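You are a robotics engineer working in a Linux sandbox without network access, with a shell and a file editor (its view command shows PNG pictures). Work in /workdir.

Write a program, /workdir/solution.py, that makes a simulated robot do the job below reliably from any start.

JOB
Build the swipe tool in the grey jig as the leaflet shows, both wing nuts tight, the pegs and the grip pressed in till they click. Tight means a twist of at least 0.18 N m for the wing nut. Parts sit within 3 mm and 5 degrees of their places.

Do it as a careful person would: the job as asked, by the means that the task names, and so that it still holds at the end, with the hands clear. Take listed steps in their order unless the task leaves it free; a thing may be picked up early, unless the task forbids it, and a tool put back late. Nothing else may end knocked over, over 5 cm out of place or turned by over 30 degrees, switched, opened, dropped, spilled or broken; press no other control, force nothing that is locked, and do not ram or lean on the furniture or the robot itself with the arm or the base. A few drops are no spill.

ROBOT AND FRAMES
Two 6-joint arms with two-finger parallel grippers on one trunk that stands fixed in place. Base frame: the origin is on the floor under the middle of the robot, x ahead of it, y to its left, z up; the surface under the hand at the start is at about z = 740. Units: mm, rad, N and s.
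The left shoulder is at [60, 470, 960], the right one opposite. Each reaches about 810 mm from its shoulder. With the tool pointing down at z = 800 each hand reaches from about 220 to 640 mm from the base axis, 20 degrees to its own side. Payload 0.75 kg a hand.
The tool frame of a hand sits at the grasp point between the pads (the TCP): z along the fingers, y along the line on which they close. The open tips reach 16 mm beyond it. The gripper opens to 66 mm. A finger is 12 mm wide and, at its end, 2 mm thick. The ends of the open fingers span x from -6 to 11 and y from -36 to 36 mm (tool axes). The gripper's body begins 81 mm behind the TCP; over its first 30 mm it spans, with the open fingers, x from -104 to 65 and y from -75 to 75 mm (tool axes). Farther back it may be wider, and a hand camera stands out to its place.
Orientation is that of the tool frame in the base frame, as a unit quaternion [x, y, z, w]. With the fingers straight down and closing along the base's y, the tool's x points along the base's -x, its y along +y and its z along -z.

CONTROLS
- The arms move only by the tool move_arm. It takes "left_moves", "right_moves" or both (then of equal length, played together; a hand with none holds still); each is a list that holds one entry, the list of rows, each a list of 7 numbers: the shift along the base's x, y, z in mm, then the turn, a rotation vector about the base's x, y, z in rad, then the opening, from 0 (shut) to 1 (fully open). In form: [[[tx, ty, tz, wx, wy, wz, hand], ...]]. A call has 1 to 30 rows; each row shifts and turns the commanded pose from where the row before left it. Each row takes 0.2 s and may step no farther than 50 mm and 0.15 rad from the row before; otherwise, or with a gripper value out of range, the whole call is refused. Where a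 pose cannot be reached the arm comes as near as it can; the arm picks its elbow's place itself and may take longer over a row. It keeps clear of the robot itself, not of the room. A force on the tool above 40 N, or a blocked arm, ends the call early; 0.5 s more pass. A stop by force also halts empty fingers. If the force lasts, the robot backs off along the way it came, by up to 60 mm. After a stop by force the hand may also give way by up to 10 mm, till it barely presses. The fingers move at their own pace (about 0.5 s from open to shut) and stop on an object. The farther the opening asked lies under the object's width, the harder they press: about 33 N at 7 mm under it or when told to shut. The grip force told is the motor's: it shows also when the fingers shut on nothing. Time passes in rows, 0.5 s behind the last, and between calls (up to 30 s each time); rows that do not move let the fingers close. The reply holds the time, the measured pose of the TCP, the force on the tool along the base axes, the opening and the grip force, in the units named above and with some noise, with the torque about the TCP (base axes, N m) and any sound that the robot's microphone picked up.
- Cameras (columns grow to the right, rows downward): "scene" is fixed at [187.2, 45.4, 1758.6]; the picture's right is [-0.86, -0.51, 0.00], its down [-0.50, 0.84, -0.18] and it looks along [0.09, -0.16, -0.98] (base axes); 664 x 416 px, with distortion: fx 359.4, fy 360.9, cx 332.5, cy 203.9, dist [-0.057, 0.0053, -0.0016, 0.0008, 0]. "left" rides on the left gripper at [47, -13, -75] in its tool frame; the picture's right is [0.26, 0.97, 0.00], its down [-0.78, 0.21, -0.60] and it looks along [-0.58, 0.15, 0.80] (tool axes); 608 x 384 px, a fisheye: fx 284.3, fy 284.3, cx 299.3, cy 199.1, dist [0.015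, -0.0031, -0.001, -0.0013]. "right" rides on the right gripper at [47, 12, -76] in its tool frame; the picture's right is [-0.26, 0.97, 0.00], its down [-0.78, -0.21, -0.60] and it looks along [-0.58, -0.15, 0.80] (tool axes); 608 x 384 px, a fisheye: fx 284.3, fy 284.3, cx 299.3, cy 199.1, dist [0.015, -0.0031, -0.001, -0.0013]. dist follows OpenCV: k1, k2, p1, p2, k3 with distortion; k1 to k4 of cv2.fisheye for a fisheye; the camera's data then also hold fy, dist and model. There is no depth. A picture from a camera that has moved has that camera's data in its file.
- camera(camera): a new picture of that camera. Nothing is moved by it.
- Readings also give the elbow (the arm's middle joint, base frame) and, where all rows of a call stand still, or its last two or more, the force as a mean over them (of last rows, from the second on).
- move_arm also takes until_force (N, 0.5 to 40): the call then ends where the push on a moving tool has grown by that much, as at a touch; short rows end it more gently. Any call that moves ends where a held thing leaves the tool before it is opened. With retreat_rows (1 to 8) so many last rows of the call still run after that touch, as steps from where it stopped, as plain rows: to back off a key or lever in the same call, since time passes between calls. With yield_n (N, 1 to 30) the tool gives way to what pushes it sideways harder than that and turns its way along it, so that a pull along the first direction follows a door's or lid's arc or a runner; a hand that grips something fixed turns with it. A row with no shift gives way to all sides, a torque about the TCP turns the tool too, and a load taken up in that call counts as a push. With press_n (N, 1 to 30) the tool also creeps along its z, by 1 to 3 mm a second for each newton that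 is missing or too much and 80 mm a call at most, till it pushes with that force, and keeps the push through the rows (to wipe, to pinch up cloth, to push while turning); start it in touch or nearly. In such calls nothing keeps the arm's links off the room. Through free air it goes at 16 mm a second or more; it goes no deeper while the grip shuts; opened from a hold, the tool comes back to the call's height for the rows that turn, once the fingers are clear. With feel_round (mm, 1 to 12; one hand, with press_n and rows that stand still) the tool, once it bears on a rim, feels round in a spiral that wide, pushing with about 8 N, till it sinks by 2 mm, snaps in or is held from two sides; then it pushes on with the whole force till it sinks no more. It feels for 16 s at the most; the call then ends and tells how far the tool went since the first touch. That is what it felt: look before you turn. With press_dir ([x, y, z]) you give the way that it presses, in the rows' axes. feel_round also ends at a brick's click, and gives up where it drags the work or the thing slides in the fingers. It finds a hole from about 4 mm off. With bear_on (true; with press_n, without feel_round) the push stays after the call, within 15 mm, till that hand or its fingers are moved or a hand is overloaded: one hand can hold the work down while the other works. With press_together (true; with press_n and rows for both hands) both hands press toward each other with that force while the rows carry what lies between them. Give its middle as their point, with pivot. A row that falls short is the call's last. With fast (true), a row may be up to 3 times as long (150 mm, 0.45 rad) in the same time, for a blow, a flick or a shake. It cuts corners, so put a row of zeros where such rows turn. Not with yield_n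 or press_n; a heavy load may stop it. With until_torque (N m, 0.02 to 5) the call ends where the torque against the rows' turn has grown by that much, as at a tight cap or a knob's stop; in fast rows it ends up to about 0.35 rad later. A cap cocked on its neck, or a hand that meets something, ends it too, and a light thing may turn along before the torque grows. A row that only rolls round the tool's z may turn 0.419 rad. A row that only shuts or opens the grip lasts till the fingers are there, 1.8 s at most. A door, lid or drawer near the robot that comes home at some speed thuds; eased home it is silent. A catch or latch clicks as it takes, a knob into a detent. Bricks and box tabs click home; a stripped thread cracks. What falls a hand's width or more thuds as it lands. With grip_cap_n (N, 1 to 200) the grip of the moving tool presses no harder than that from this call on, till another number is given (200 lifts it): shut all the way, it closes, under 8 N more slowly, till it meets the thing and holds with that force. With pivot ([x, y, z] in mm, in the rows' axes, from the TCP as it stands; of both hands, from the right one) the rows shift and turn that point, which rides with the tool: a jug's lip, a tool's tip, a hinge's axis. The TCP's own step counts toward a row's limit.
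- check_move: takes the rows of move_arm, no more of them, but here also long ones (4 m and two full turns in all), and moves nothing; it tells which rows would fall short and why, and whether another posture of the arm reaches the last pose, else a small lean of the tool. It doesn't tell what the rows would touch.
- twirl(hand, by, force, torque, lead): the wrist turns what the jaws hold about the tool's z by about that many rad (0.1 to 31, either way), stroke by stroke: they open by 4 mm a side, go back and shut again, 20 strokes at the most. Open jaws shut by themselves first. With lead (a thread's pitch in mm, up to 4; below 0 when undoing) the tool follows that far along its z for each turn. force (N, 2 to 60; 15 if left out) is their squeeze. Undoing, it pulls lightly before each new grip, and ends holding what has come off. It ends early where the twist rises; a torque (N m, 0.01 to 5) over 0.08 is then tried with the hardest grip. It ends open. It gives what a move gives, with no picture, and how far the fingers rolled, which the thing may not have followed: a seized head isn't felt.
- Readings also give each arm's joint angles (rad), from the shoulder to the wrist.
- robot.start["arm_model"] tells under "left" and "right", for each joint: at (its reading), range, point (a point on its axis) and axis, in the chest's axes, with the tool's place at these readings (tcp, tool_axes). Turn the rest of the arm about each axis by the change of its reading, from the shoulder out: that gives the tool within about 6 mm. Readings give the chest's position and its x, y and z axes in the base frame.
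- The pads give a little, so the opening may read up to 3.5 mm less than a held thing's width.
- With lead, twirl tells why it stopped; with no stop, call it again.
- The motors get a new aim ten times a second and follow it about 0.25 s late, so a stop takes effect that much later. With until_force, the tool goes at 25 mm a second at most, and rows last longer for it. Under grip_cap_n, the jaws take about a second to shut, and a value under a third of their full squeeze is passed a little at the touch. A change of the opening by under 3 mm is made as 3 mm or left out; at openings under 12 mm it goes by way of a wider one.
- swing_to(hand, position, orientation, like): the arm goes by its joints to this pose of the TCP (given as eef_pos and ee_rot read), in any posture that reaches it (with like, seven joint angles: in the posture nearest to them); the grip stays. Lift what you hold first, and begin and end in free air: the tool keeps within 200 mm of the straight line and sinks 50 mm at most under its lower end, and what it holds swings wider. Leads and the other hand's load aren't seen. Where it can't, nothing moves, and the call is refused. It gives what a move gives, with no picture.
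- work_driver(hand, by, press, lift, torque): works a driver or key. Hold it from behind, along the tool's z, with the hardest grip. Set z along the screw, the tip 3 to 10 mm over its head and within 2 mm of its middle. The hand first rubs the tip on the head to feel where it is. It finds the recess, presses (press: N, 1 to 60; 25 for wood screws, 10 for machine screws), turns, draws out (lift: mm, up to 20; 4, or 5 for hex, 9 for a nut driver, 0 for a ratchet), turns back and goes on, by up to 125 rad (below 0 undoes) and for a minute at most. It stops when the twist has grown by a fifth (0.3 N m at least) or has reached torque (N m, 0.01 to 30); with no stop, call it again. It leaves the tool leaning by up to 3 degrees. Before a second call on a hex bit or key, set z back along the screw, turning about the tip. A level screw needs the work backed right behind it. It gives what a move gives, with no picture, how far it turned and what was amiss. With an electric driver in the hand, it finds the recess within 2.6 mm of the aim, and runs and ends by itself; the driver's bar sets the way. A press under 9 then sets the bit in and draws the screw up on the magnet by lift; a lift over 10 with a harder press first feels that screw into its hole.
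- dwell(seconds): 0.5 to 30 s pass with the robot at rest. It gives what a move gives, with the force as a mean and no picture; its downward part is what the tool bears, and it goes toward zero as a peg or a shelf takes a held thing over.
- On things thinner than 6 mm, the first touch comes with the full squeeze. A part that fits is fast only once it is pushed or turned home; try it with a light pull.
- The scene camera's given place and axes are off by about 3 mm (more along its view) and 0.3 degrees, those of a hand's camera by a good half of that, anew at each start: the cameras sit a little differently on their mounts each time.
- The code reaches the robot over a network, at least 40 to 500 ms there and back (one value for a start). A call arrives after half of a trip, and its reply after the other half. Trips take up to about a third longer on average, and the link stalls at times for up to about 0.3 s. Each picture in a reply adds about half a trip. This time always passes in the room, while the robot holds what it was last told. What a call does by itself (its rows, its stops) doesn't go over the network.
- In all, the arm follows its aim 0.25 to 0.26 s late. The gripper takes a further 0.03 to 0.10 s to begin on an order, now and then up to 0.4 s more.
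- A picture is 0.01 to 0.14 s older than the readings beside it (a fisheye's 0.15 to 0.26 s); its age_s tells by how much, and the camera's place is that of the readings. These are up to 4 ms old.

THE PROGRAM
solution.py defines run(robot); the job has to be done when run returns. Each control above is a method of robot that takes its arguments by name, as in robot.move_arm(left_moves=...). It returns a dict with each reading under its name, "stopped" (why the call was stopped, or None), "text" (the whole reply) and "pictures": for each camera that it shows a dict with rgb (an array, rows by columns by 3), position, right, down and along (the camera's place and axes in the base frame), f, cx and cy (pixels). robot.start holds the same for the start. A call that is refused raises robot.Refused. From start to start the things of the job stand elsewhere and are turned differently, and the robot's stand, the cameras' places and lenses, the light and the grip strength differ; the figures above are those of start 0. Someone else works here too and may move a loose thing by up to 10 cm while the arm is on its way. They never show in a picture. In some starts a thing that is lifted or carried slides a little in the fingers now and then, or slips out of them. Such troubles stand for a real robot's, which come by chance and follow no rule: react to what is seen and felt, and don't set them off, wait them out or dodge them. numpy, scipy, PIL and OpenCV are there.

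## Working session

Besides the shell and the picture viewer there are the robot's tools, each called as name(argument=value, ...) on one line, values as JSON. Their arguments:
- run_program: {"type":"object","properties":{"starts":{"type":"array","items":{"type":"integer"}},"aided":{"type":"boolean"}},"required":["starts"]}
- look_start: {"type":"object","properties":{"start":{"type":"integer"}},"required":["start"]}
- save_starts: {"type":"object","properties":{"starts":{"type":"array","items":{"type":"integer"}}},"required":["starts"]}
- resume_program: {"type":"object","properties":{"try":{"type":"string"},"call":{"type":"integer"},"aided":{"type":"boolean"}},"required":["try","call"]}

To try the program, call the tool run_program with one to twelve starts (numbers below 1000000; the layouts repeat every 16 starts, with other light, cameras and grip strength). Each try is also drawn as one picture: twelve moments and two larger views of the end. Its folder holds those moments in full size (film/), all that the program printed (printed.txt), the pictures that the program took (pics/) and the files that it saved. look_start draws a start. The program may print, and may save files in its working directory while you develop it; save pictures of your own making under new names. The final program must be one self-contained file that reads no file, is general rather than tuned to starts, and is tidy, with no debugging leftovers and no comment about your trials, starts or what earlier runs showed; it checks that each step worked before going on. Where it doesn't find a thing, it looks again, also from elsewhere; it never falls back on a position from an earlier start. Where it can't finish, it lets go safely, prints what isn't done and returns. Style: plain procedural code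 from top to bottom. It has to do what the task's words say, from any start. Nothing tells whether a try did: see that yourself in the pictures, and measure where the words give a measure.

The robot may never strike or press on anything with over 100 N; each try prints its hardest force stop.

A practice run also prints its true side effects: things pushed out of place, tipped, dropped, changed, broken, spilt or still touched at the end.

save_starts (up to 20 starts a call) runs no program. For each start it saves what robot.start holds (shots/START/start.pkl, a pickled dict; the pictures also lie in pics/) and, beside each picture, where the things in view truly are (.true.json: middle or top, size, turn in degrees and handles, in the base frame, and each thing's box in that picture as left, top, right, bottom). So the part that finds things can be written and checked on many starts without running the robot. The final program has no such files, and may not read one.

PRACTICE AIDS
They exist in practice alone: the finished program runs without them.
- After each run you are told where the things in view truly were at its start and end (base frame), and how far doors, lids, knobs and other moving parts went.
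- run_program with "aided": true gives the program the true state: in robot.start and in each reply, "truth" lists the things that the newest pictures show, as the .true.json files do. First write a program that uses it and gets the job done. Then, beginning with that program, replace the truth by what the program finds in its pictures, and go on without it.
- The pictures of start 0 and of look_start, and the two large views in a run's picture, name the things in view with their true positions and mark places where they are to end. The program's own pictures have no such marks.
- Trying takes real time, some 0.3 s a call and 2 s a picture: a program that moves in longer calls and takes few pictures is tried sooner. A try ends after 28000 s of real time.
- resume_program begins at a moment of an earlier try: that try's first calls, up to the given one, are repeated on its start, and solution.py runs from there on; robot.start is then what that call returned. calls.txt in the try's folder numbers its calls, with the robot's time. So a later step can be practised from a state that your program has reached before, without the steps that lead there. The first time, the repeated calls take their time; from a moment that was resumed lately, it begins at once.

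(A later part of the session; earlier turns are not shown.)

```bash
cd /workdir; cat > /tmp/a.py <<'E'
import pickle, json, numpy as np, cv2, glob
for s in range(9,16):
    th={}
    T=[]
    for f in glob.glob(f'shots/{s}/pics/*.true.json'):
        for t in json.load(open(f))['things']:
            key=(t['name'],tuple(t.get('centre',[0])))
            th[key]=t
    print('---',s)
    for k in sorted(th): 
        t=th[k]; print('  ',[v for a,v in t.items() if a!='box'])
for c in ['scene','left','right']:
    ims=[cv2.imread(f'shots/{s}/pics/000_{c}.png') for s in range(16)]
    ims=[cv2.resize(i,(664,416)) for i in ims]
    for j in range(4):
        cv2.imwrite(f'/tmp/m_{c}{j}.png',np.vstack([np.hstack(ims[j*4:j*4+2]),np.hstack(ims[j*4+2:j*4+4])]))
for s in range(16):
    d=pickle.load(open(f'shots/{s}/start.pkl','rb'))
    p=d['pictures']['scene']
    print(s,p['position'],p['along'],p['f'],p['rgb'].shape,d['left_eef_pos'],d['right_eef_pos'],d['chest position'],d['pictures']['left']['f'],d['pictures']['left']['rgb'].shape)
E
python3 /tmp/a.py
```

```text
--- 9
   ['clamp bar', [393.0, 138.0, 763.0], [130.0, 22.0, 6.0], 3.0, 0, [760.0, 766.0]]
   ['guide peg', [302.0, -218.0, 747.0], [14.0, 14.0, 32.0], -67.0, 90, [740.0, 754.0]]
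   ['guide peg', [358.0, -301.0, 747.0], [14.0, 14.0, 32.0], -68.0, 90, [740.0, 754.0]]
   ['leaflet', [655.0, 94.0, 873.0], [420.0, 193.0, 265.0], -85.0, 0, [740.0, 1005.0]]
   ['parts block', [437.0, -228.0, 750.0], [124.0, 180.0, 21.0], -94.0, 0, [740.0, 761.0]]
   ['rubber strip', [391.0, 191.0, 761.0], [130.0, 20.0, 3.0], 3.0, 0, [760.0, 763.0]]
   ['strip rest', [390.0, 201.0, 750.0], [164.0, 120.0, 20.0], -87.0, 0, [740.0, 760.0]]
   ['swipe paddle', [428.0, -25.0, 768.0], [190.0, 165.0, 33.0], -90.0, 0, [752.0, 785.0]]
   ['swipe sheet', [388.0, 251.0, 761.0], [130.0, 56.0, 2.0], 3.0, 0, [760.0, 762.0]]
   ['teal grip', [647.0, -258.0, 751.0], [26.0, 96.0, 22.0], 5.0, 0, [740.0, 761.0]]
   ['teal t-shirt', [453.0, -670.0, 770.0], [[360.0, -575.0, 755.0], [443.0, -776.0, 753.0], [566.0, -706.0, 746.0], [454.0, -570.0, 749.0]], 828.0, [[376.0, -649.0, 742.0], [442.0, -699.0, 745.0], [441.0, -756.0, 741.0], [398.0, -581.0, 741.0]], 0.17, [552.0, -695.0, 749.0]]
   ['wing nut', [395.0, -368.0, 747.0], [32.0, 14.0, 18.0], 82.0, 90, [740.0, 754.0]]
   ['wing nut', [475.0, -157.0, 746.0], [32.0, 14.0, 18.0], -177.0, 118, [735.0, 756.0]]
--- 10
   ['clamp bar', [475.0, 197.0, 763.0], [130.0, 22.0, 6.0], 13.0, 0, [760.0, 766.0]]
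   ['guide peg', [523.0, -97.0, 747.0], [14.0, 14.0, 32.0], -99.0, 90, [739.0, 755.0]]
   ['guide peg', [605.0, -61.0, 747.0], [14.0, 14.0, 32.0], -159.0, 90, [740.0, 754.0]]
   ['parts block', [490.0, -190.0, 750.0], [124.0, 180.0, 21.0], -90.0, 0, [740.0, 761.0]]
   ['rubber strip', [463.0, 248.0, 761.0], [130.0, 20.0, 3.0], 13.0, 0, [760.0, 763.0]]
   ['strip rest', [460.0, 258.0, 750.0], [164.0, 120.0, 20.0], -77.0, 0, [740.0, 760.0]]
   ['swipe paddle', [478.0, 25.0, 768.0], [190.0, 165.0, 33.0], -90.0, 0, [752.0, 785.0]]
   ['swipe sheet', [449.0, 306.0, 761.0], [130.0, 56.0, 2.0], 13.0, 0, [760.0, 762.0]]
   ['teal grip', [332.0, -151.0, 751.0], [26.0, 96.0, 22.0], -118.0, 0, [740.0, 762.0]]
   ['wing nut', [424.0, -119.0, 749.0], [32.0, 14.0, 18.0], 114.0, 79, [733.0, 766.0]]
   ['wing nut', [489.0, -275.0, 747.0], [32.0, 14.0, 18.0], -20.0, 90, [740.0, 754.0]]
--- 11
   ['clamp bar', [478.0, 206.0, 763.0], [130.0, 22.0, 6.0], 14.0, 0, [760.0, 766.0]]
   ['guide peg', [405.0, -315.0, 747.0], [14.0, 14.0, 32.0], 101.0, 90, [740.0, 754.0]]
   ['guide peg', [577.0, -292.0, 747.0], [14.0, 14.0, 32.0], 63.0, 90, [740.0, 754.0]]
   ['parts block', [490.0, -190.0, 750.0], [124.0, 180.0, 21.0], -90.0, 0, [740.0, 761.0]]
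   ['rubber strip', [465.0, 258.0, 761.0], [130.0, 20.0, 3.0], 14.0, 0, [760.0, 763.0]]
   ['strip rest', [462.0, 268.0, 750.0], [164.0, 120.0, 20.0], -76.0, 0, [740.0, 760.0]]
   ['swipe paddle', [478.0, 25.0, 768.0], [190.0, 165.0, 33.0], -90.0, 0, [752.0, 785.0]]
   ['swipe sheet', [450.0, 316.0, 761.0], [130.0, 56.0, 2.0], 14.0, 0, [760.0, 762.0]]
   ['teal grip', [445.0, -299.0, 753.0], [26.0, 96.0, 22.0], -2.0, 5, [739.0, 768.0]]
   ['wing nut', [335.0, -67.0, 747.0], [32.0, 14.0, 18.0], 7.0, 90, [740.0, 754.0]]
   ['wing nut', [633.0, -50.0, 747.0], [32.0, 14.0, 18.0], 141.0, 90, [740.0, 754.0]]
--- 12
   ['clamp bar', [488.0, 188.0, 763.0], [130.0, 22.0, 6.0], 10.0, 0, [760.0, 766.0]]
   ['guide peg', [551.0, -288.0, 747.0], [14.0, 14.0, 32.0], -84.0, 90, [740.0, 754.0]]
   ['guide peg', [625.0, -240.0, 747.0], [14.0, 14.0, 32.0], -168.0, 90, [740.0, 754.0]]
   ['parts block', [464.0, -183.0, 750.0], [124.0, 180.0, 21.0], -84.0, 0, [740.0, 761.0]]
   ['rubber strip', [479.0, 241.0, 761.0], [130.0, 20.0, 3.0], 10.0, 0, [760.0, 763.0]]
   ['strip rest', [477.0, 251.0, 750.0], [164.0, 120.0, 20.0], -80.0, 0, [740.0, 760.0]]
   ['swipe paddle', [478.0, 25.0, 768.0], [190.0, 165.0, 33.0], -90.0, 0, [752.0, 785.0]]
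   ['swipe sheet', [469.0, 300.0, 761.0], [130.0, 56.0, 2.0], 10.0, 0, [760.0, 762.0]]
   ['teal grip', [372.0, -295.0, 754.0], [26.0, 96.0, 22.0], -17.0, 5, [738.0, 769.0]]
   ['wing nut', [517.0, -124.0, 760.0], [32.0, 14.0, 18.0], -25.0, 118, [749.0, 770.0]]
   ['wing nut', [590.0, -80.0, 748.0], [32.0, 14.0, 18.0], -33.0, 78, [733.0, 763.0]]
--- 13
   ['clamp bar', [436.0, 202.0, 763.0], [130.0, 22.0, 6.0], -13.0, 0, [760.0, 766.0]]
   ['guide peg', [339.0, -202.0, 747.0], [14.0, 14.0, 32.0], 35.0, 90, [740.0, 754.0]]
   ['guide peg', [384.0, -168.0, 747.0], [14.0, 14.0, 32.0], -84.0, 90, [740.0, 754.0]]
   ['parts block', [490.0, -190.0, 750.0], [124.0, 180.0, 21.0], -90.0, 0, [740.0, 761.0]]
   ['rubber strip', [448.0, 253.0, 761.0], [130.0, 20.0, 3.0], -13.0, 0, [760.0, 763.0]]
   ['strip rest', [450.0, 263.0, 750.0], [164.0, 120.0, 20.0], -103.0, 0, [740.0, 760.0]]
   ['swipe paddle', [478.0, 25.0, 768.0], [190.0, 165.0, 33.0], -90.0, 0, [752.0, 785.0]]
   ['swipe sheet', [462.0, 312.0, 761.0], [130.0, 56.0, 2.0], -13.0, 0, [760.0, 762.0]]
   ['teal grip', [489.0, -319.0, 751.0], [26.0, 96.0, 22.0], 100.0, 0, [740.0, 761.0]]
   ['wing nut', [356.0, -85.0, 747.0], [32.0, 14.0, 18.0], -115.0, 90, [740.0, 754.0]]
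   ['wing nut', [391.0, -229.0, 750.0], [32.0, 14.0, 18.0], -160.0, 93, [735.0, 765.0]]
--- 14
   ['clamp bar', [470.0, 46.0, 763.0], [130.0, 22.0, 6.0], 13.0, 0, [760.0, 766.0]]
   ['guide peg', [300.0, -266.0, 747.0], [14.0, 14.0, 32.0], 18.0, 90, [740.0, 754.0]]
   ['guide peg', [550.0, -79.0, 747.0], [14.0, 14.0, 32.0], 31.0, 90, [740.0, 754.0]]
   ['parts block', [440.0, -340.0, 750.0], [124.0, 180.0, 21.0], -90.0, 0, [740.0, 761.0]]
   ['rubber strip', [458.0, 98.0, 761.0], [130.0, 20.0, 3.0], 13.0, 0, [760.0, 763.0]]
   ['strip rest', [456.0, 108.0, 750.0], [164.0, 120.0, 20.0], -77.0, 0, [740.0, 760.0]]
   ['swipe paddle', [428.0, -125.0, 768.0], [190.0, 165.0, 33.0], -90.0, 0, [752.0, 785.0]]
   ['swipe sheet', [444.0, 156.0, 761.0], [130.0, 56.0, 2.0], 13.0, 0, [760.0, 762.0]]
   ['teal grip', [390.0, -497.0, 751.0], [26.0, 96.0, 22.0], 58.0, 0, [740.0, 761.0]]
   ['wing nut', [328.0, -425.0, 747.0], [32.0, 14.0, 18.0], -19.0, 90, [740.0, 754.0]]
   ['wing nut', [556.0, -306.0, 747.0], [32.0, 14.0, 18.0], -170.0, 90, [740.0, 754.0]]
--- 15
   ['clamp bar', [406.0, 161.0, 763.0], [130.0, 22.0, 6.0], -1.0, 0, [760.0, 766.0]]
   ['guide peg', [559.0, -214.0, 747.0], [14.0, 14.0, 32.0], -9.0, 90, [740.0, 754.0]]
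   ['guide peg', [572.0, -287.0, 747.0], [14.0, 14.0, 32.0], -151.0, 90, [740.0, 754.0]]
   ['leaflet', [721.0, 36.0, 873.0], [420.0, 193.0, 265.0], -90.0, 0, [740.0, 1005.0]]
   ['parts block', [416.0, -259.0, 750.0], [124.0, 180.0, 21.0], -88.0, 0, [740.0, 761.0]]
   ['rubber strip', [407.0, 214.0, 761.0], [130.0, 20.0, 3.0], -1.0, 0, [760.0, 763.0]]
   ['strip rest', [407.0, 224.0, 750.0], [164.0, 120.0, 20.0], -91.0, 0, [740.0, 760.0]]
   ['swipe paddle', [428.0, -25.0, 768.0], [190.0, 165.0, 33.0], -90.0, 0, [752.0, 785.0]]
   ['swipe sheet', [408.0, 274.0, 761.0], [130.0, 56.0, 2.0], -1.0, 0, [760.0, 762.0]]
   ['teal grip', [298.0, -257.0, 754.0], [26.0, 96.0, 22.0], 49.0, 7, [738.0, 770.0]]
   ['wing nut', [505.0, -312.0, 761.0], [32.0, 14.0, 18.0], -144.0, 90, [754.0, 768.0]]
   ['wing nut', [590.0, -98.0, 747.0], [32.0, 14.0, 18.0], -122.0, 90, [740.0, 754.0]]
0 [ 187.2   45.4 1758.6] [ 0.0939 -0.1572 -0.9831] 359.4 (416, 664, 3) [278.6, 75.5, 1067.9] [339.7, -241.6, 1024.7] [0.1, 0.0, 959.9] 284.3 (384, 608, 3)
1 [ 112.3 -753.6 1170.7] [ 0.3435  0.872  -0.3489] 532.3 (416, 664, 3) [348.6, 230.5, 1085.1] [279.7, -71.0, 1073.2] [-0.1, 0.0, 959.9] 284.3 (384, 608, 3)
2 [ 318.8 -351.2 1745.8] [ 0.1639  0.3084 -0.937 ] 428.8 (416, 664, 3) [334.4, 111.5, 1029.6] [354.0, -220.3, 988.5] [-0.0, -0.1, 960.0] 284.3 (384, 608, 3)
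3 [ 197.5  135.6 1733.9] [ 0.1316 -0.2042 -0.9701] 470.0 (416, 664, 3) [339.4, 96.6, 1027.2] [363.6, -255.8, 1080.6] [-0.1, 0.0, 959.8] 284.3 (384, 608, 3)
4 [  64.3  144.3 2094.5] [ 0.2904 -0.1699 -0.9417] 536.4 (416, 664, 3) [277.8, 77.3, 1052.9] [312.4, -164.3, 1066.9] [-0.2, -0.0, 960.1] 284.3 (384, 608, 3)
5 [  28.3 -253.2 2044.5] [ 0.3315  0.1178 -0.9361] 536.4 (416, 664, 3) [340.4, 91.4, 1031.1] [370.1, -275.0, 1037.9] [-0.2, -0.0, 960.0] 284.3 (384, 608, 3)
6 [-312.8 -793.4 1984.4] [ 0.4656  0.5396 -0.7014] 536.4 (416, 664, 3) [354.0, 220.7, 1034.7] [342.8, -83.2, 1024.0] [0.1, -0.1, 959.9] 284.3 (384, 608, 3)
7 [ 209.  -102.6 1802.3] [ 0.1656  0.0883 -0.9822] 373.2 (416, 664, 3) [320.0, 148.7, 1051.3] [271.9, -94.7, 1071.2] [-0.1, -0.1, 960.0] 284.3 (384, 608, 3)
8 [  68.1   -2.3 2113.4] [ 0.2073 -0.0967 -0.9735] 536.4 (416, 664, 3) [349.6, 43.3, 1016.4] [347.3, -231.8, 1045.1] [-0.1, 0.0, 960.0] 284.3 (384, 608, 3)
9 [  31.2 -136.9 1737.5] [ 0.3057  0.0823 -0.9486] 461.0 (416, 664, 3) [336.1, 107.7, 1024.1] [433.7, -307.1, 1001.1] [0.0, -0.0, 960.1] 284.3 (384, 608, 3)
10 [ 265.5  106.6 1747.1] [ 0.1787 -0.0372 -0.9832] 459.0 (416, 664, 3) [367.6, 260.0, 987.7] [339.1, -94.6, 995.1] [0.0, 0.2, 960.0] 284.3 (384, 608, 3)
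11 [ 187.6 -179.7 1749.1] [ 0.1847  0.2304 -0.9554] 388.1 (416, 664, 3) [321.3, 146.8, 1054.2] [322.6, -143.1, 1060.3] [-0.2, 0.3, 960.2] 284.3 (384, 608, 3)
12 [ 330.1  237.6 1765.1] [ 0.1692 -0.1612 -0.9723] 360.9 (416, 664, 3) [326.3, 134.7, 1018.9] [322.1, -144.4, 1022.7] [0.0, 0.0, 960.0] 284.3 (384, 608, 3)
13 [ 156.9    1.8 1748.6] [ 0.2387  0.0507 -0.9698] 393.3 (416, 664, 3) [366.1, 200.7, 1026.7] [403.2, -189.7, 981.6] [-0.0, 0.1, 960.0] 284.3 (384, 608, 3)
14 [ 285.3  -66.2 1770. ] [ 0.1236 -0.0857 -0.9886] 367.2 (416, 664, 3) [276.4, 84.6, 1062.5] [399.5, -295.8, 1043.8] [0.1, 0.1, 960.1] 284.3 (384, 608, 3)
15 [ 111.9 -190.8 1701.2] [ 0.2888  0.2446 -0.9256] 469.5 (416, 664, 3) [378.8, 174.6, 988.4] [337.9, -98.2, 980.6] [0.0, -0.0, 959.9] 284.3 (384, 608, 3)
```

View /tmp/m_scene0.png

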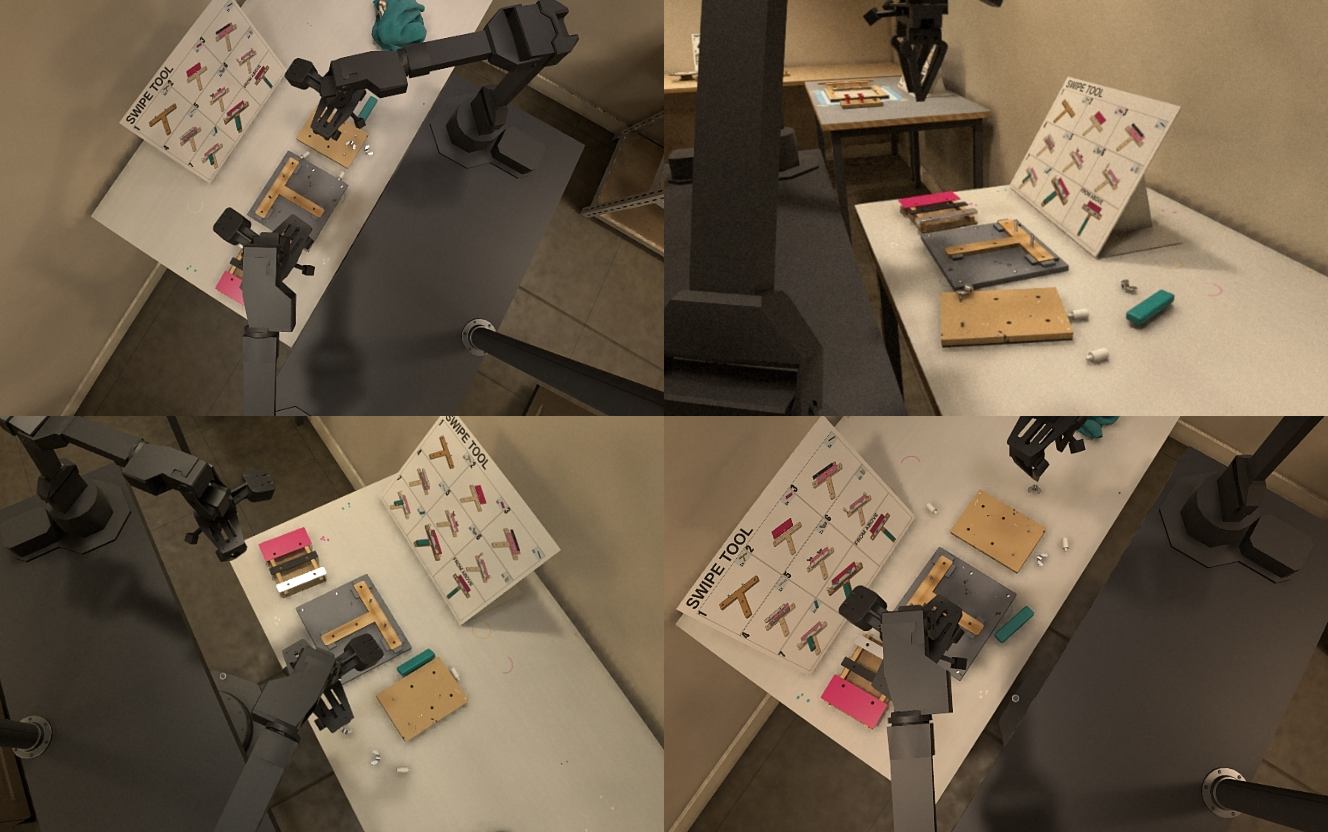

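View /tmp/m_right0.png

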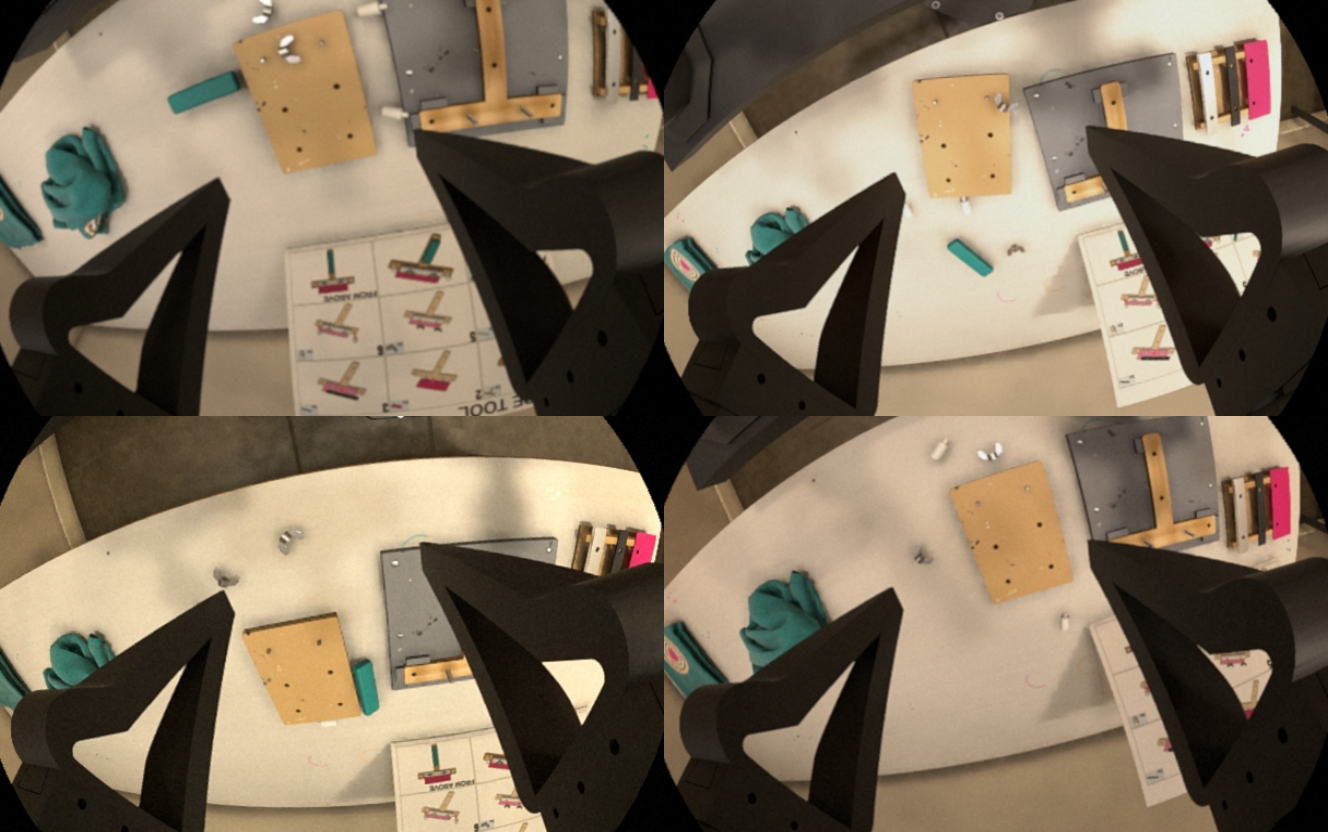

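View /tmp/m_scene1.png

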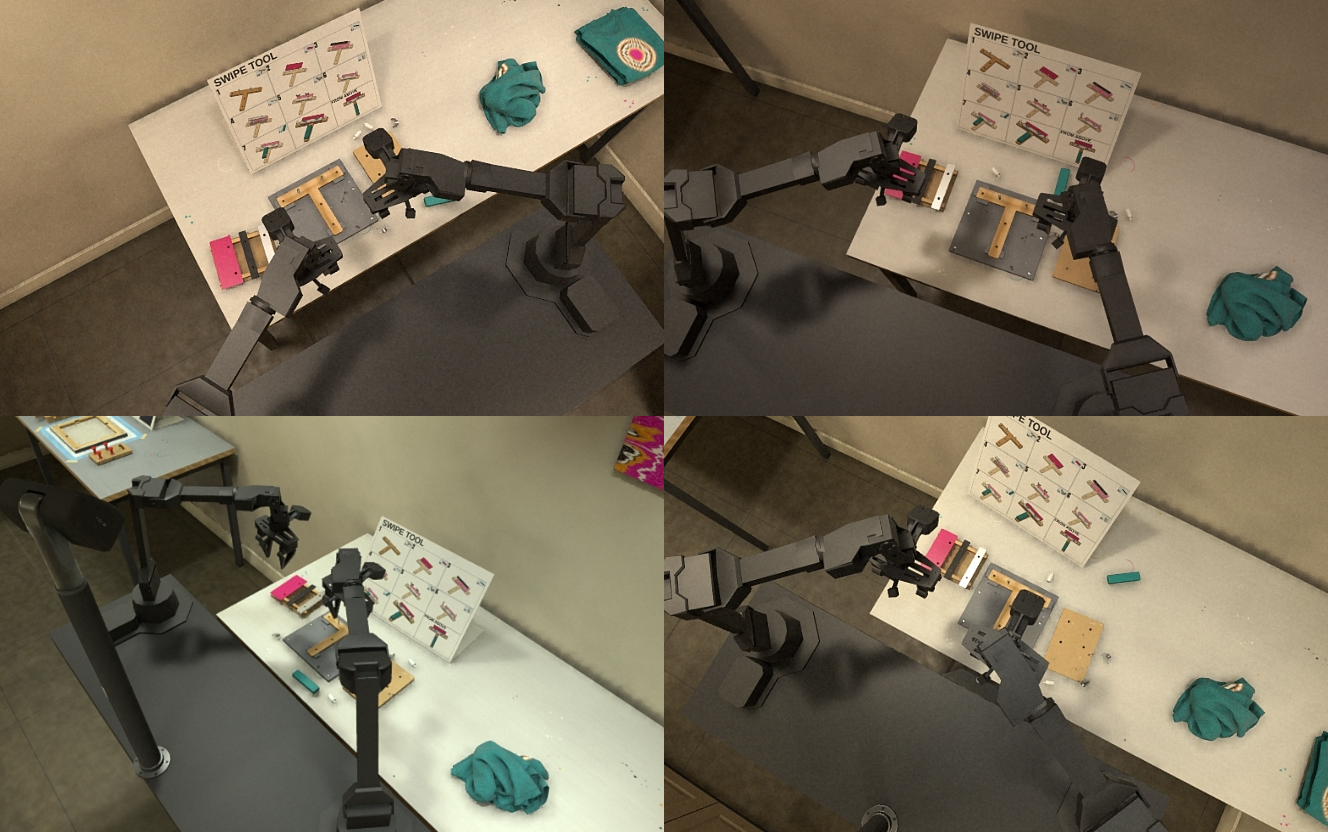

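View /tmp/m_scene2.png

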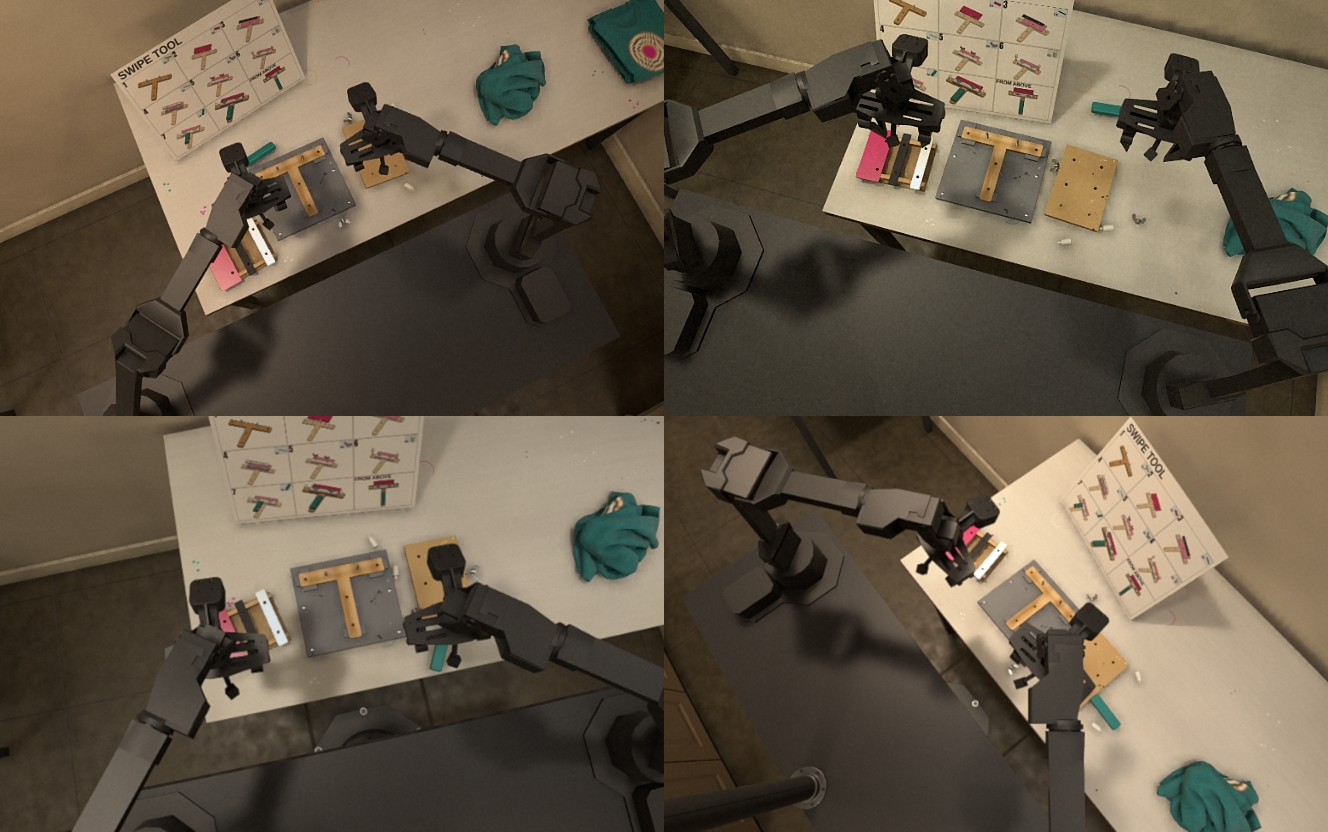

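View /tmp/m_scene3.png

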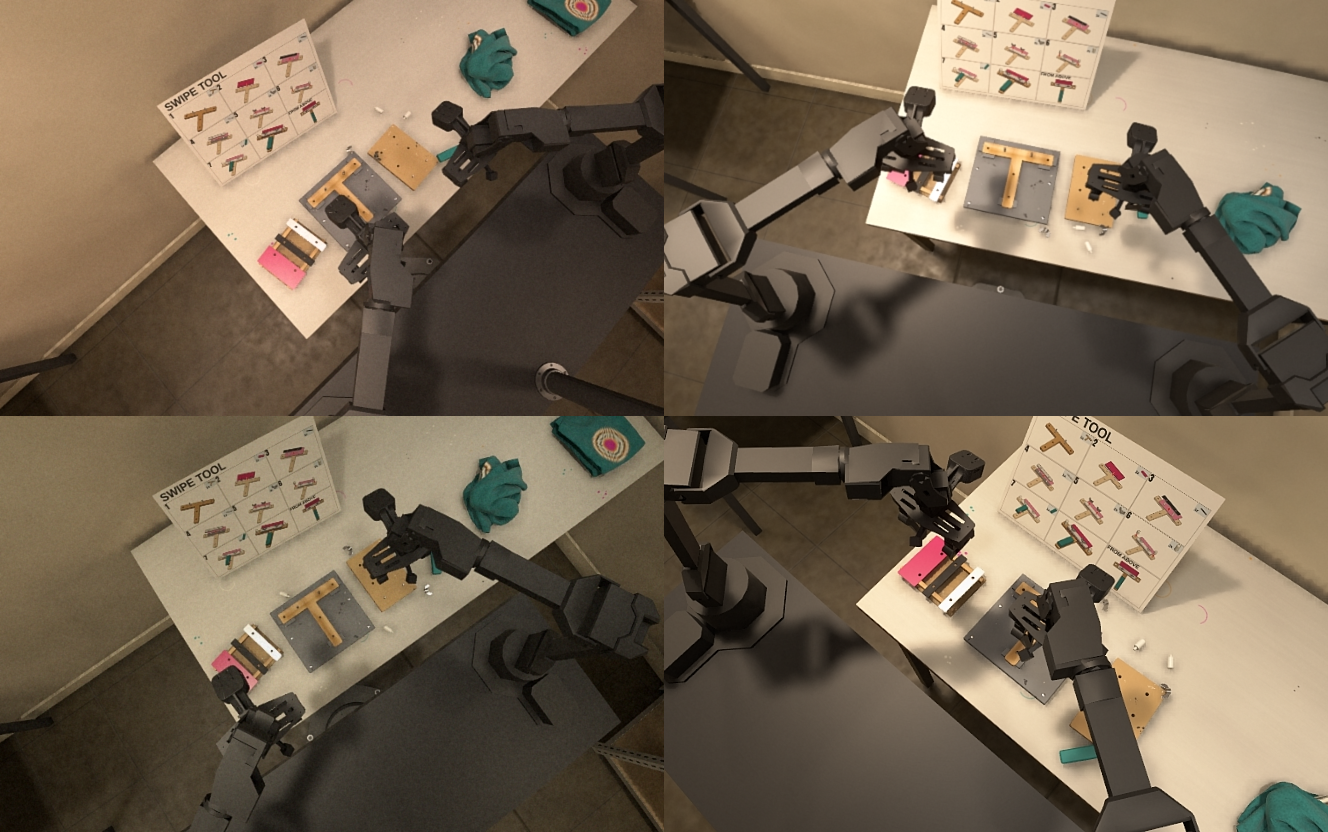

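```bash
mkdir -p /workdir/dev; cd /workdir; cat > solution.py <<'E'
import numpy as np, pickle, time
from scipy.spatial.transform import Rotation as Rot
np.set_printoptions(precision=3, suppress=True)
DOWN=np.diag([-1.,1,-1])
def run(robot):
    st=robot.start
    print({k:v for k,v in st.items() if k=='truth'})
    cmd={h:(np.array(st[h+'_eef_pos']),Rot.from_quat(st[h+'_ee_rot']).as_matrix()) for h in('left','right')}
    def go(h,p,R,g=1.0,**kw):
        p0,R0=cmd[h]
        d=np.array(p,float)-p0; w=Rot.from_matrix(R@R0.T).as_rotvec()
        n=int(max(1,np.ceil(np.linalg.norm(d)/30),np.ceil(np.linalg.norm(w)/0.12)))
        rows=[list(d/n)+list(w/n)+[g]]*n+[[0,0,0,0,0,0,g]]*2
        t=time.time()
        r=robot.move_arm(**{h+'_moves':[[[float(x) for x in q] for q in rows]]},**kw)
        cmd[h]=(np.array(p,float),R)
        Rm=Rot.from_quat(r[h+'_ee_rot']).as_matrix()
        print(h,'go',p,'err',np.array(r[h+'_eef_pos'])-p,np.degrees(Rot.from_matrix(Rm@R.T).as_rotvec()),r['stopped'],list(r['pictures']),r[h+'_wrist_force'],round(time.time()-t,2))
        return r
    def pose(yaw=0,pitch=0): return Rot.from_euler('z',yaw,degrees=True).as_matrix()@Rot.from_euler('y',-pitch,degrees=True).as_matrix()@DOWN
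    r=go('right',[500,-195,960],pose(0,45)); print(r['text']); print(r.keys())
    r=robot.camera(camera='right'); print(r['text']); print(r.keys())
    for y in(-60,-195,-330):
        for (x,z) in((665,985),(625,910),(590,835)):
            go('right',[x,y,z],pose(0,45))
            robot.camera(camera='right')
    go('right',[480,-195,960],pose(0,0))
    for p in([440,-75,850],[370,-75,830],[390,-290,850],[340,-290,810],[340,-410,810],[330,-200,810],[450,-200,810]):
        go('right',p,pose(0,0)); robot.camera(camera='right')
    go('left',[400,170,850],pose(0,0)); robot.camera(camera='left')
    go('left',[360,170,810],pose(0,0)); robot.camera(camera='left')
    robot.camera(camera='scene')
E
```

```text
(no output)
```

run_program(starts=[0], aided=true)

```text
start 0: the program ran to its end; ended at 47 s after 40 calls; force stops 0; side effects: none; picture: runs/002_start0/film.png
truly, at the start (base frame, mm): swipe sheet middle [378.0, 221.0, 761.0], turned 2.0 degrees; rubber strip middle [380.0, 161.0, 761.0], turned 2.0 degrees; clamp bar middle [383.0, 108.0, 763.0], turned 2.0 degrees; wing nut middle [328.0, -292.0, 761.0], turned -179.0 degrees; wing nut middle [277.0, -307.0, 747.0], turned -32.0 degrees; guide peg middle [307.0, -197.0, 751.0], turned -95.0 degrees; guide peg middle [429.0, -197.0, 751.0], turned -105.0 degrees; teal grip middle [343.0, -410.0, 751.0], turned 0.0 degrees; parts block middle [390.0, -290.0, 750.0], turned -90.0 degrees; swipe paddle middle [378.0, -75.0, 768.0], turned -90.0 degrees; strip rest middle [380.0, 171.0, 750.0], turned -88.0 degrees; leaflet middle [719.0, -195.0, 873.0], turned -90.0 degrees
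truly, at the end (base frame, mm): swipe sheet middle [378.0, 221.0, 761.0], turned 2.0 degrees; rubber strip middle [380.0, 161.0, 761.0], turned 2.0 degrees; clamp bar middle [383.0, 108.0, 763.0], turned 2.0 degrees; wing nut middle [328.0, -292.0, 761.0], turned -179.0 degrees; wing nut middle [277.0, -307.0, 747.0], turned -32.0 degrees; guide peg middle [307.0, -197.0, 751.0], turned -95.0 degrees; guide peg middle [429.0, -197.0, 751.0], turned -105.0 degrees; teal grip middle [343.0, -410.0, 751.0], turned 0.0 degrees; strip rest middle [380.0, 171.0, 750.0], turned -88.0 degrees; parts block middle [390.0, -290.0, 750.0], turned -90.0 degrees; swipe paddle middle [378.0, -75.0, 768.0], turned -90.0 degrees; leaflet middle [719.0, -195.0, 873.0], turned -90.0 degrees
0], [0.0, 0.0, 1.0]]
dict_keys(['stopped', 'text', 'time_s', 'left_eef_pos', 'left_ee_rot', 'left_wrist_force', 'left_mean force', 'left_torque', 'left_width', 'left_grip_force', 'left_joint angles', 'left_elbow', 'right_eef_pos', 'right_ee_rot', 'right_wrist_force', 'right_mean force', 'right_torque', 'right_width', 'right_grip_force', 'right_joint angles', 'right_elbow', "right joints allow a turn about the tool's z of", 'chest position', 'chest axes', 'truth', 'pictures'])
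taken
dict_keys(['stopped', 'text', 'taken', 'truth', 'pictures'])
right go [665, -60, 985] err [-28.4 -20.8 -13.7] [-0.475  0.589  0.547] None [] [-9.4, -9.6, -0.3] 1.47
right go [625, -60, 910] err [-29.2 -24.5 -27.3] [-1.217  1.418  0.241] None [] [16.8, 16.4, -3.7] 1.33
right go [590, -60, 835] err [-29.3 -25.  -14.6] [-0.555  0.439  0.142] None [] [7.6, 8.6, -1.4] 1.06
right go [665, -195, 985] err [-29.  -23.  -28.4] [-0.855  1.929  0.266] None [] [0.7, 0.9, -7.4] 1.72
right go [625, -195, 910] err [-28.6 -23.4 -20.5] [-0.661  1.312  0.098] None [] [13.3, 9.6, -3.6] 1.14
right go [590, -195, 835] err [-26.8 -22.5  -1.1] [ 0.212 -0.39   0.088] None [] [1.9, 1.5, 4.0] 1.1
right go [665, -330, 985] err [-29.1 -23.5 -24.2] [-0.132  2.036  0.318] None [] [1.2, -0.1, -7.7] 1.79
right go [625, -330, 910] err [-27.7 -23.1 -13.6] [0.018 0.95  0.256] None [] [10.7, 3.7, -2.4] 1.14
right go [590, -330, 835] err [-26.1 -22.1  -0.6] [ 0.697 -0.39   0.413] None [] [1.3, -0.2, 3.4] 1.11
right go [480, -195, 960] err [-28.6 -23.9  -4.5] [-0.115  0.115  0.   ] None [] [-10.2, -7.6, -3.3] 1.86
right go [440, -75, 850] err [-32.8 -25.1  -4.5] [-0.458  0.458  0.   ] None [] [-9.8, -9.7, 2.3] 1.71
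right go [370, -75, 830] err [-30.1 -25.6 -12.9] [-1.146  0.802 -0.229] None [] [9.6, 11.2, -4.7] 1.05
right go [390, -290, 850] err [-29.4 -23.2  -7.1] [-0.115  0.573 -0.115] None [] [9.1, 5.0, -3.3] 1.79
right go [340, -290, 810] err [-28.6 -24.   -3.3] [ 0.     0.458 -0.115] None [] [7.1, 4.6, -4.2] 1.11
right go [340, -410, 810] err [-29.9 -21.7  -1.5] [ 0.458  0.458 -0.115] None [] [8.7, 2.9, -3.9] 1.27
right go [330, -200, 810] err [-30.  -25.9  -1.6] [ 0.229 -0.229  0.   ] None [] [-5.7, -6.6, 1.4] 1.78
right go [450, -200, 810] err [-29.9 -25.2  -2.6] [ 0.115 -0.115 -0.229] None [] [-10.4, -7.4, 2.4] 1.24
left go [400, 170, 850] err [-0.5  0.4  5.5] [-0.802 -0.458  0.458] None [] [1.8, -2.0, 5.2] 1.93
left go [360, 170, 810] err [-1.1  1.9  3.3] [-0.458  0.     0.229] None [] [4.9, -3.7, 1.4] 0.96
```

```bash
cd /workdir; ls runs/002_start0 runs/002_start0/*/ | head -90; head -c 5000 runs/002_start0/printed.txt | cut -c1-600; cat runs/002_start0/calls.txt | head -20
```

```text
runs/002_start0:
calls.txt
film
film.png
pics
printed.txt
solution.py

runs/002_start0/film/:
00_0s.png
01_5s.png
02_12s.png
03_12s.png
04_19s.png
05_26s.png
06_33s.png
07_40s.png
08_45s.png
09_45s.png
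10_47s.png
11_47s.png

runs/002_start0/pics/:
000_left.json
000_left.png
000_right.json
000_right.png
000_scene.json
000_scene.png
002_right.json
002_right.png
004_right.json
004_right.png
007_right.json
007_right.png
009_right.json
009_right.png
012_right.json
012_right.png
014_right.json
014_right.png
016_right.json
016_right.png
019_right.json
019_right.png
021_right.json
021_right.png
023_right.json
023_right.png
027_right.json
027_right.png
029_right.json
029_right.png
032_right.json
032_right.png
034_right.json
034_right.png
036_right.json
036_right.png
039_right.json
039_right.png
041_right.json
041_right.png
044_left.json
044_left.png
046_left.json
046_left.png
047_scene.json
047_scene.png
{'truth': [{'name': 'swipe sheet', 'centre': [378.0, 221.0, 761.0], 'size': [130.0, 56.0, 2.0], 'yaw': 2.0, 'tilt': 0, 'foot_top_z': [760.0, 762.0]}, {'name': 'rubber strip', 'centre': [380.0, 161.0, 761.0], 'size': [130.0, 20.0, 3.0], 'yaw': 2.0, 'tilt': 0, 'foot_top_z': [760.0, 763.0]}, {'name': 'clamp bar', 'centre': [383.0, 108.0, 763.0], 'size': [130.0, 22.0, 6.0], 'yaw': 2.0, 'tilt': 0, 'foot_top_z': [760.0, 766.0]}, {'name': 'wing nut', 'centre': [328.0, -292.0, 761.0], 'size': [32.0, 14.0, 18.0], 'yaw': -179.0, 'tilt': 90, 'foot_top_z': [754.0, 768.0]}, {'name': 'wing nut', 'centre': [
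right go [500, -195, 960] err [-0.4 -1.3  1. ] [ 0.15  -0.028 -0.062] None [] [-1.3, -0.8, 3.5] 1.8
time_s: 2.4
left_eef_pos: [278.5, 75.6, 1068.0]
left_ee_rot: [0.002, 1.0, 0.008, -0.005]
left_wrist_force: [-3.0, 4.9, -2.9]
left_mean force: [-2.92, 4.99, -3.14]
left_torque: [-0.21, -0.06, -0.02]
left_width: 66.0
left_grip_force: 0.0
left_joint angles: [1.065, 0.347, 0.0, 1.07, 0.002, 1.744, 1.061]
left_elbow: [137.1, 332.0, 1222.0]
right_eef_pos: [499.6, -196.3, 961.0]
right_ee_rot: [0.001, 0.924, 0.001, 0.383]
right_wrist_force: [-1.3, -0.8, 3.5]
right_mean force: [-0.06, -0.11, 3.71]
right_torque: [-0.13, 0.15, -0.25]
right_width: 66.0
right_grip_force: 0.1
right_joint angles: [0.742, 0.264, 0.0, 1.765, -0.866, 0.677, 1.319]
right_elbow: [160.0, -377.8, 1234.2]
right joints allow a turn about the tool's z of: [1.745, -4.363]
chest position: [0.1, 0.0, 959.9]
chest axes: [[1.0, 0.0, 0.0], [0.0, 1.0, 0.0], [0.0, 0.0, 1.0]]
dict_keys(['stopped', 'text', 'time_s', 'left_eef_pos', 'left_ee_rot', 'left_wrist_force', 'left_mean force', 'left_torque', 'left_width', 'left_grip_force', 'left_joint angles', 'left_elbow', 'right_eef_pos', 'right_ee_rot', 'right_wrist_force', 'right_mean force', 'right_torque', 'right_width', 'right_grip_force', 'right_joint angles', 'right_elbow', "right joints allow a turn about the tool's z of", 'chest position', 'chest axes', 'truth', 'pictures'])
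taken
dict_keys(['stopped', 'text', 'taken', 'truth', 'pictures'])
right go [665, -60, 985] err [-28.4 -20.8 -13.7] [-0.475  0.589  0.547] None [] [-9.4, -9.6, -0.3] 1.47
right go [625, -60, 910] err [-29.2 -24.5 -27.3] [-1.217  1.418  0.241] None [] [16.8, 16.4, -3.7] 1.33
right go [590, -60, 835] err [-29.3 -25.  -14.6] [-0.555  0.439  0.142] None [] [7.6, 8.6, -1.4] 1.06
right go [665, -195, 985] err [-29.  -23.  -28.4] [-0.855  1.929  0.266] None [] [0.7, 0.9, -7.4] 1.72
right go [625, -195, 910] err [-28.6 -23.4 -20.5] [-0.661  1.312  0.098] None [] [13.3, 9.6, -3.6] 1.14
right go [590, -195, 835] err [-26.8 -22.5  -1.1] [ 0.212 -0.39   0.088] None [] [1.9, 1.5, 4.0] 1.1
right go [665, -330, 985] err [-29.1 -23.5 -24.2] [-0.132  2.036  0.318] None [] [1.2, -0.1, -7.7] 1.79
right go [625, -330, 910] err [-27.7 -23.1 -13.6] [0.018 0.95  0.256] None [] [10.7, 3.7, -2.4] 1.14
right go [590, -330, 835] err [-26.1 -22.1  -0.6] [ 0.697 -0.39   0.413] None [] [1.3, -0.2, 3.4] 1.11
right go [480, -195, 960] err [-28.6 -23.9  -4.5] [-0.115  0.115  0.   ] None [] [-10.2, -7.6, -3.3] 1.86
right go [440, -75, 850] err [-32.8 -25.1  -4.5] [-0.458  0.458  0.   ] None [] [-9.8, -9.7, 2.3] 1.71
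right go [370, -75, 830] err [-30.1 -25.6 -12.9] [-1.146  0.802 -0.229] None [] [9.6, 11.2, -4.7] 1.05
right go [390, -290, 850] err [-29.4 -23.2  -7.1] [-0.115  0.573 -0.115] None [] [9.1, 5.0, -3.3] 1.79
right go [340, -290, 810] err [-28.6 -24.   -3.3] [ 0.     0.458 -0.115] None [] [7.1, 4.6, -4.2] 1.11
right go [340, -410, 810] err [-29.9 -21.7  -1.5] [ 0.458  0.458 -0.115] None [] [8.7, 2.9, -3.9] 1.27
right go [330, -200, 810] err [-30.  -25.9  -1.6] [ 0.229 -0.229  0.   ] None [] [-5.7, -6.6, 1.4] 1.78
right go [450, -200, 810] err [-29.9 -25.2  -2.6] [ 0.115 -0.115 -0.229] None [] [-10.4, -7.4, 2.4] 1.24
left go [400, 170, 850] err [-0.5  0.4  5.5] [-0.802 -0.458  0.458] None []
1 2.4 s move_arm
2 2.6 s camera
3 4.8 s move_arm
4 5.0 s camera
5 7.0 s move_arm
6 7.1 s camera
7 8.9 s move_arm
8 9.0 s camera
9 11.8 s move_arm
10 11.9 s camera
11 13.7 s move_arm
12 13.9 s camera
13 15.6 s move_arm
14 15.8 s camera
15 18.6 s move_arm
16 18.7 s camera
17 20.5 s move_arm
18 20.6 s camera
19 22.4 s move_arm
20 22.6 s camera
```

View /workdir/runs/002_start0/film.png

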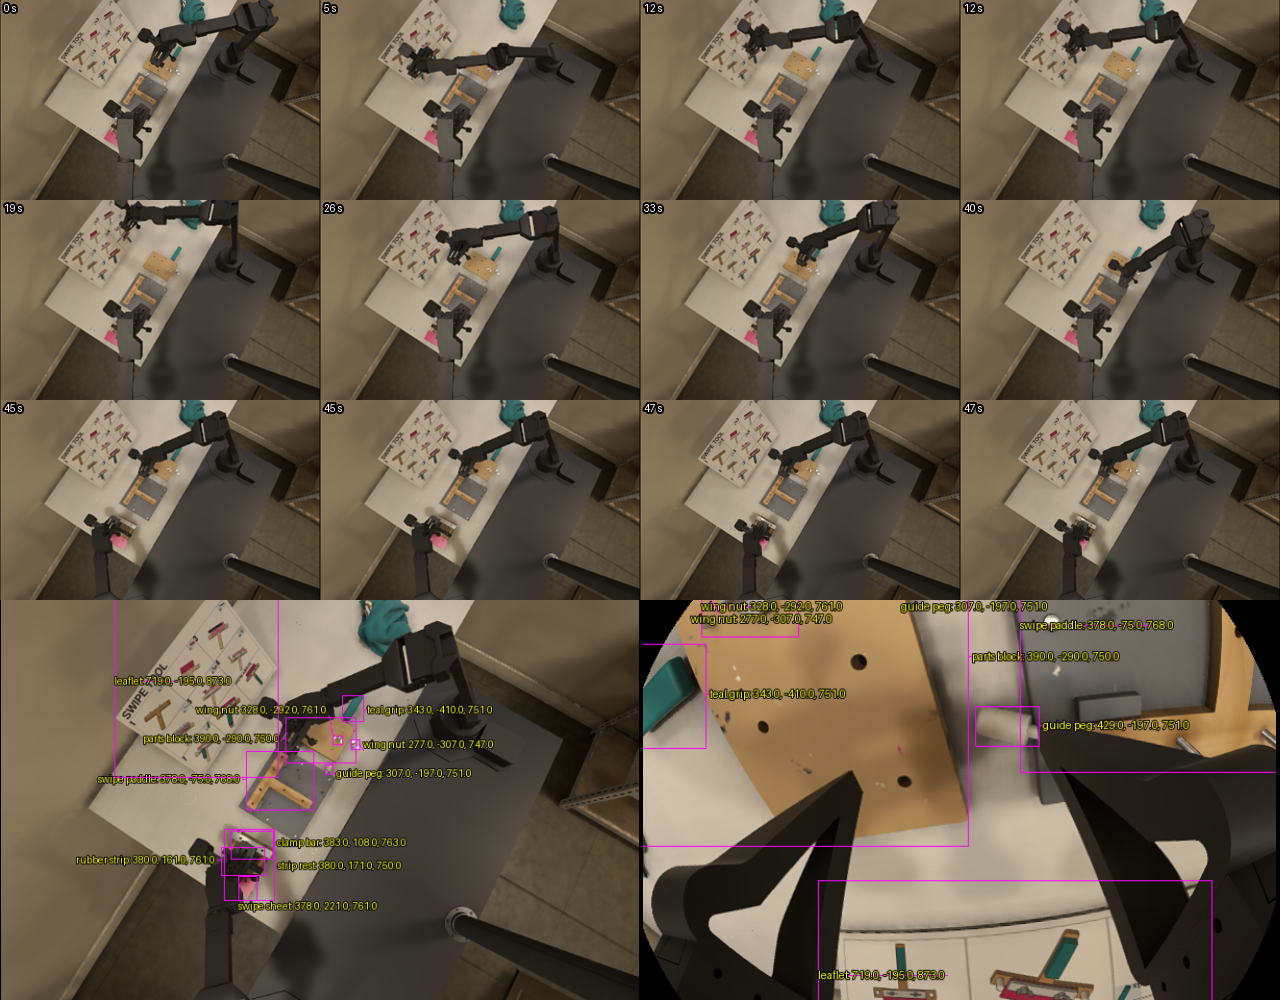

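```bash
cd /workdir; cat > dev/mont.py <<'E'
import sys,cv2,numpy as np
def mont(files,out,cols=2,scale=1.0,rot=False):
    ims=[]
    for f in files:
        i=cv2.imread(f)
        if rot: i=i[::-1,::-1].copy()
        i=cv2.resize(i,(int(608*scale),int(384*scale)),interpolation=cv2.INTER_CUBIC if scale>1 else cv2.INTER_AREA)
        cv2.putText(i,f.split('/')[-1][:-4],(3,14),0,.5,(0,255,0),1)
        ims.append(i)
    while len(ims)%cols: ims.append(ims[0]*0)
    cv2.imwrite(out,np.vstack([np.hstack(ims[k:k+cols]) for k in range(0,len(ims),cols)]))
if __name__=='__main__':
    mont(sys.argv[5:],sys.argv[1],int(sys.argv[2]),float(sys.argv[3]),int(sys.argv[4]))
E
P=runs/002_start0/pics; python3 dev/mont.py /tmp/a.png 3 1 1 $P/004_right.png $P/012_right.png $P/019_right.png $P/007_right.png $P/014_right.png $P/021_right.png $P/009_right.png $P/016_right.png $P/023_right.png;  python3 dev/mont.py /tmp/b.png 3 1 0 $P/02[79]_right.png $P/03?_right.png $P/041_right.png $P/04?_left.png
```

```text
(no output)
```

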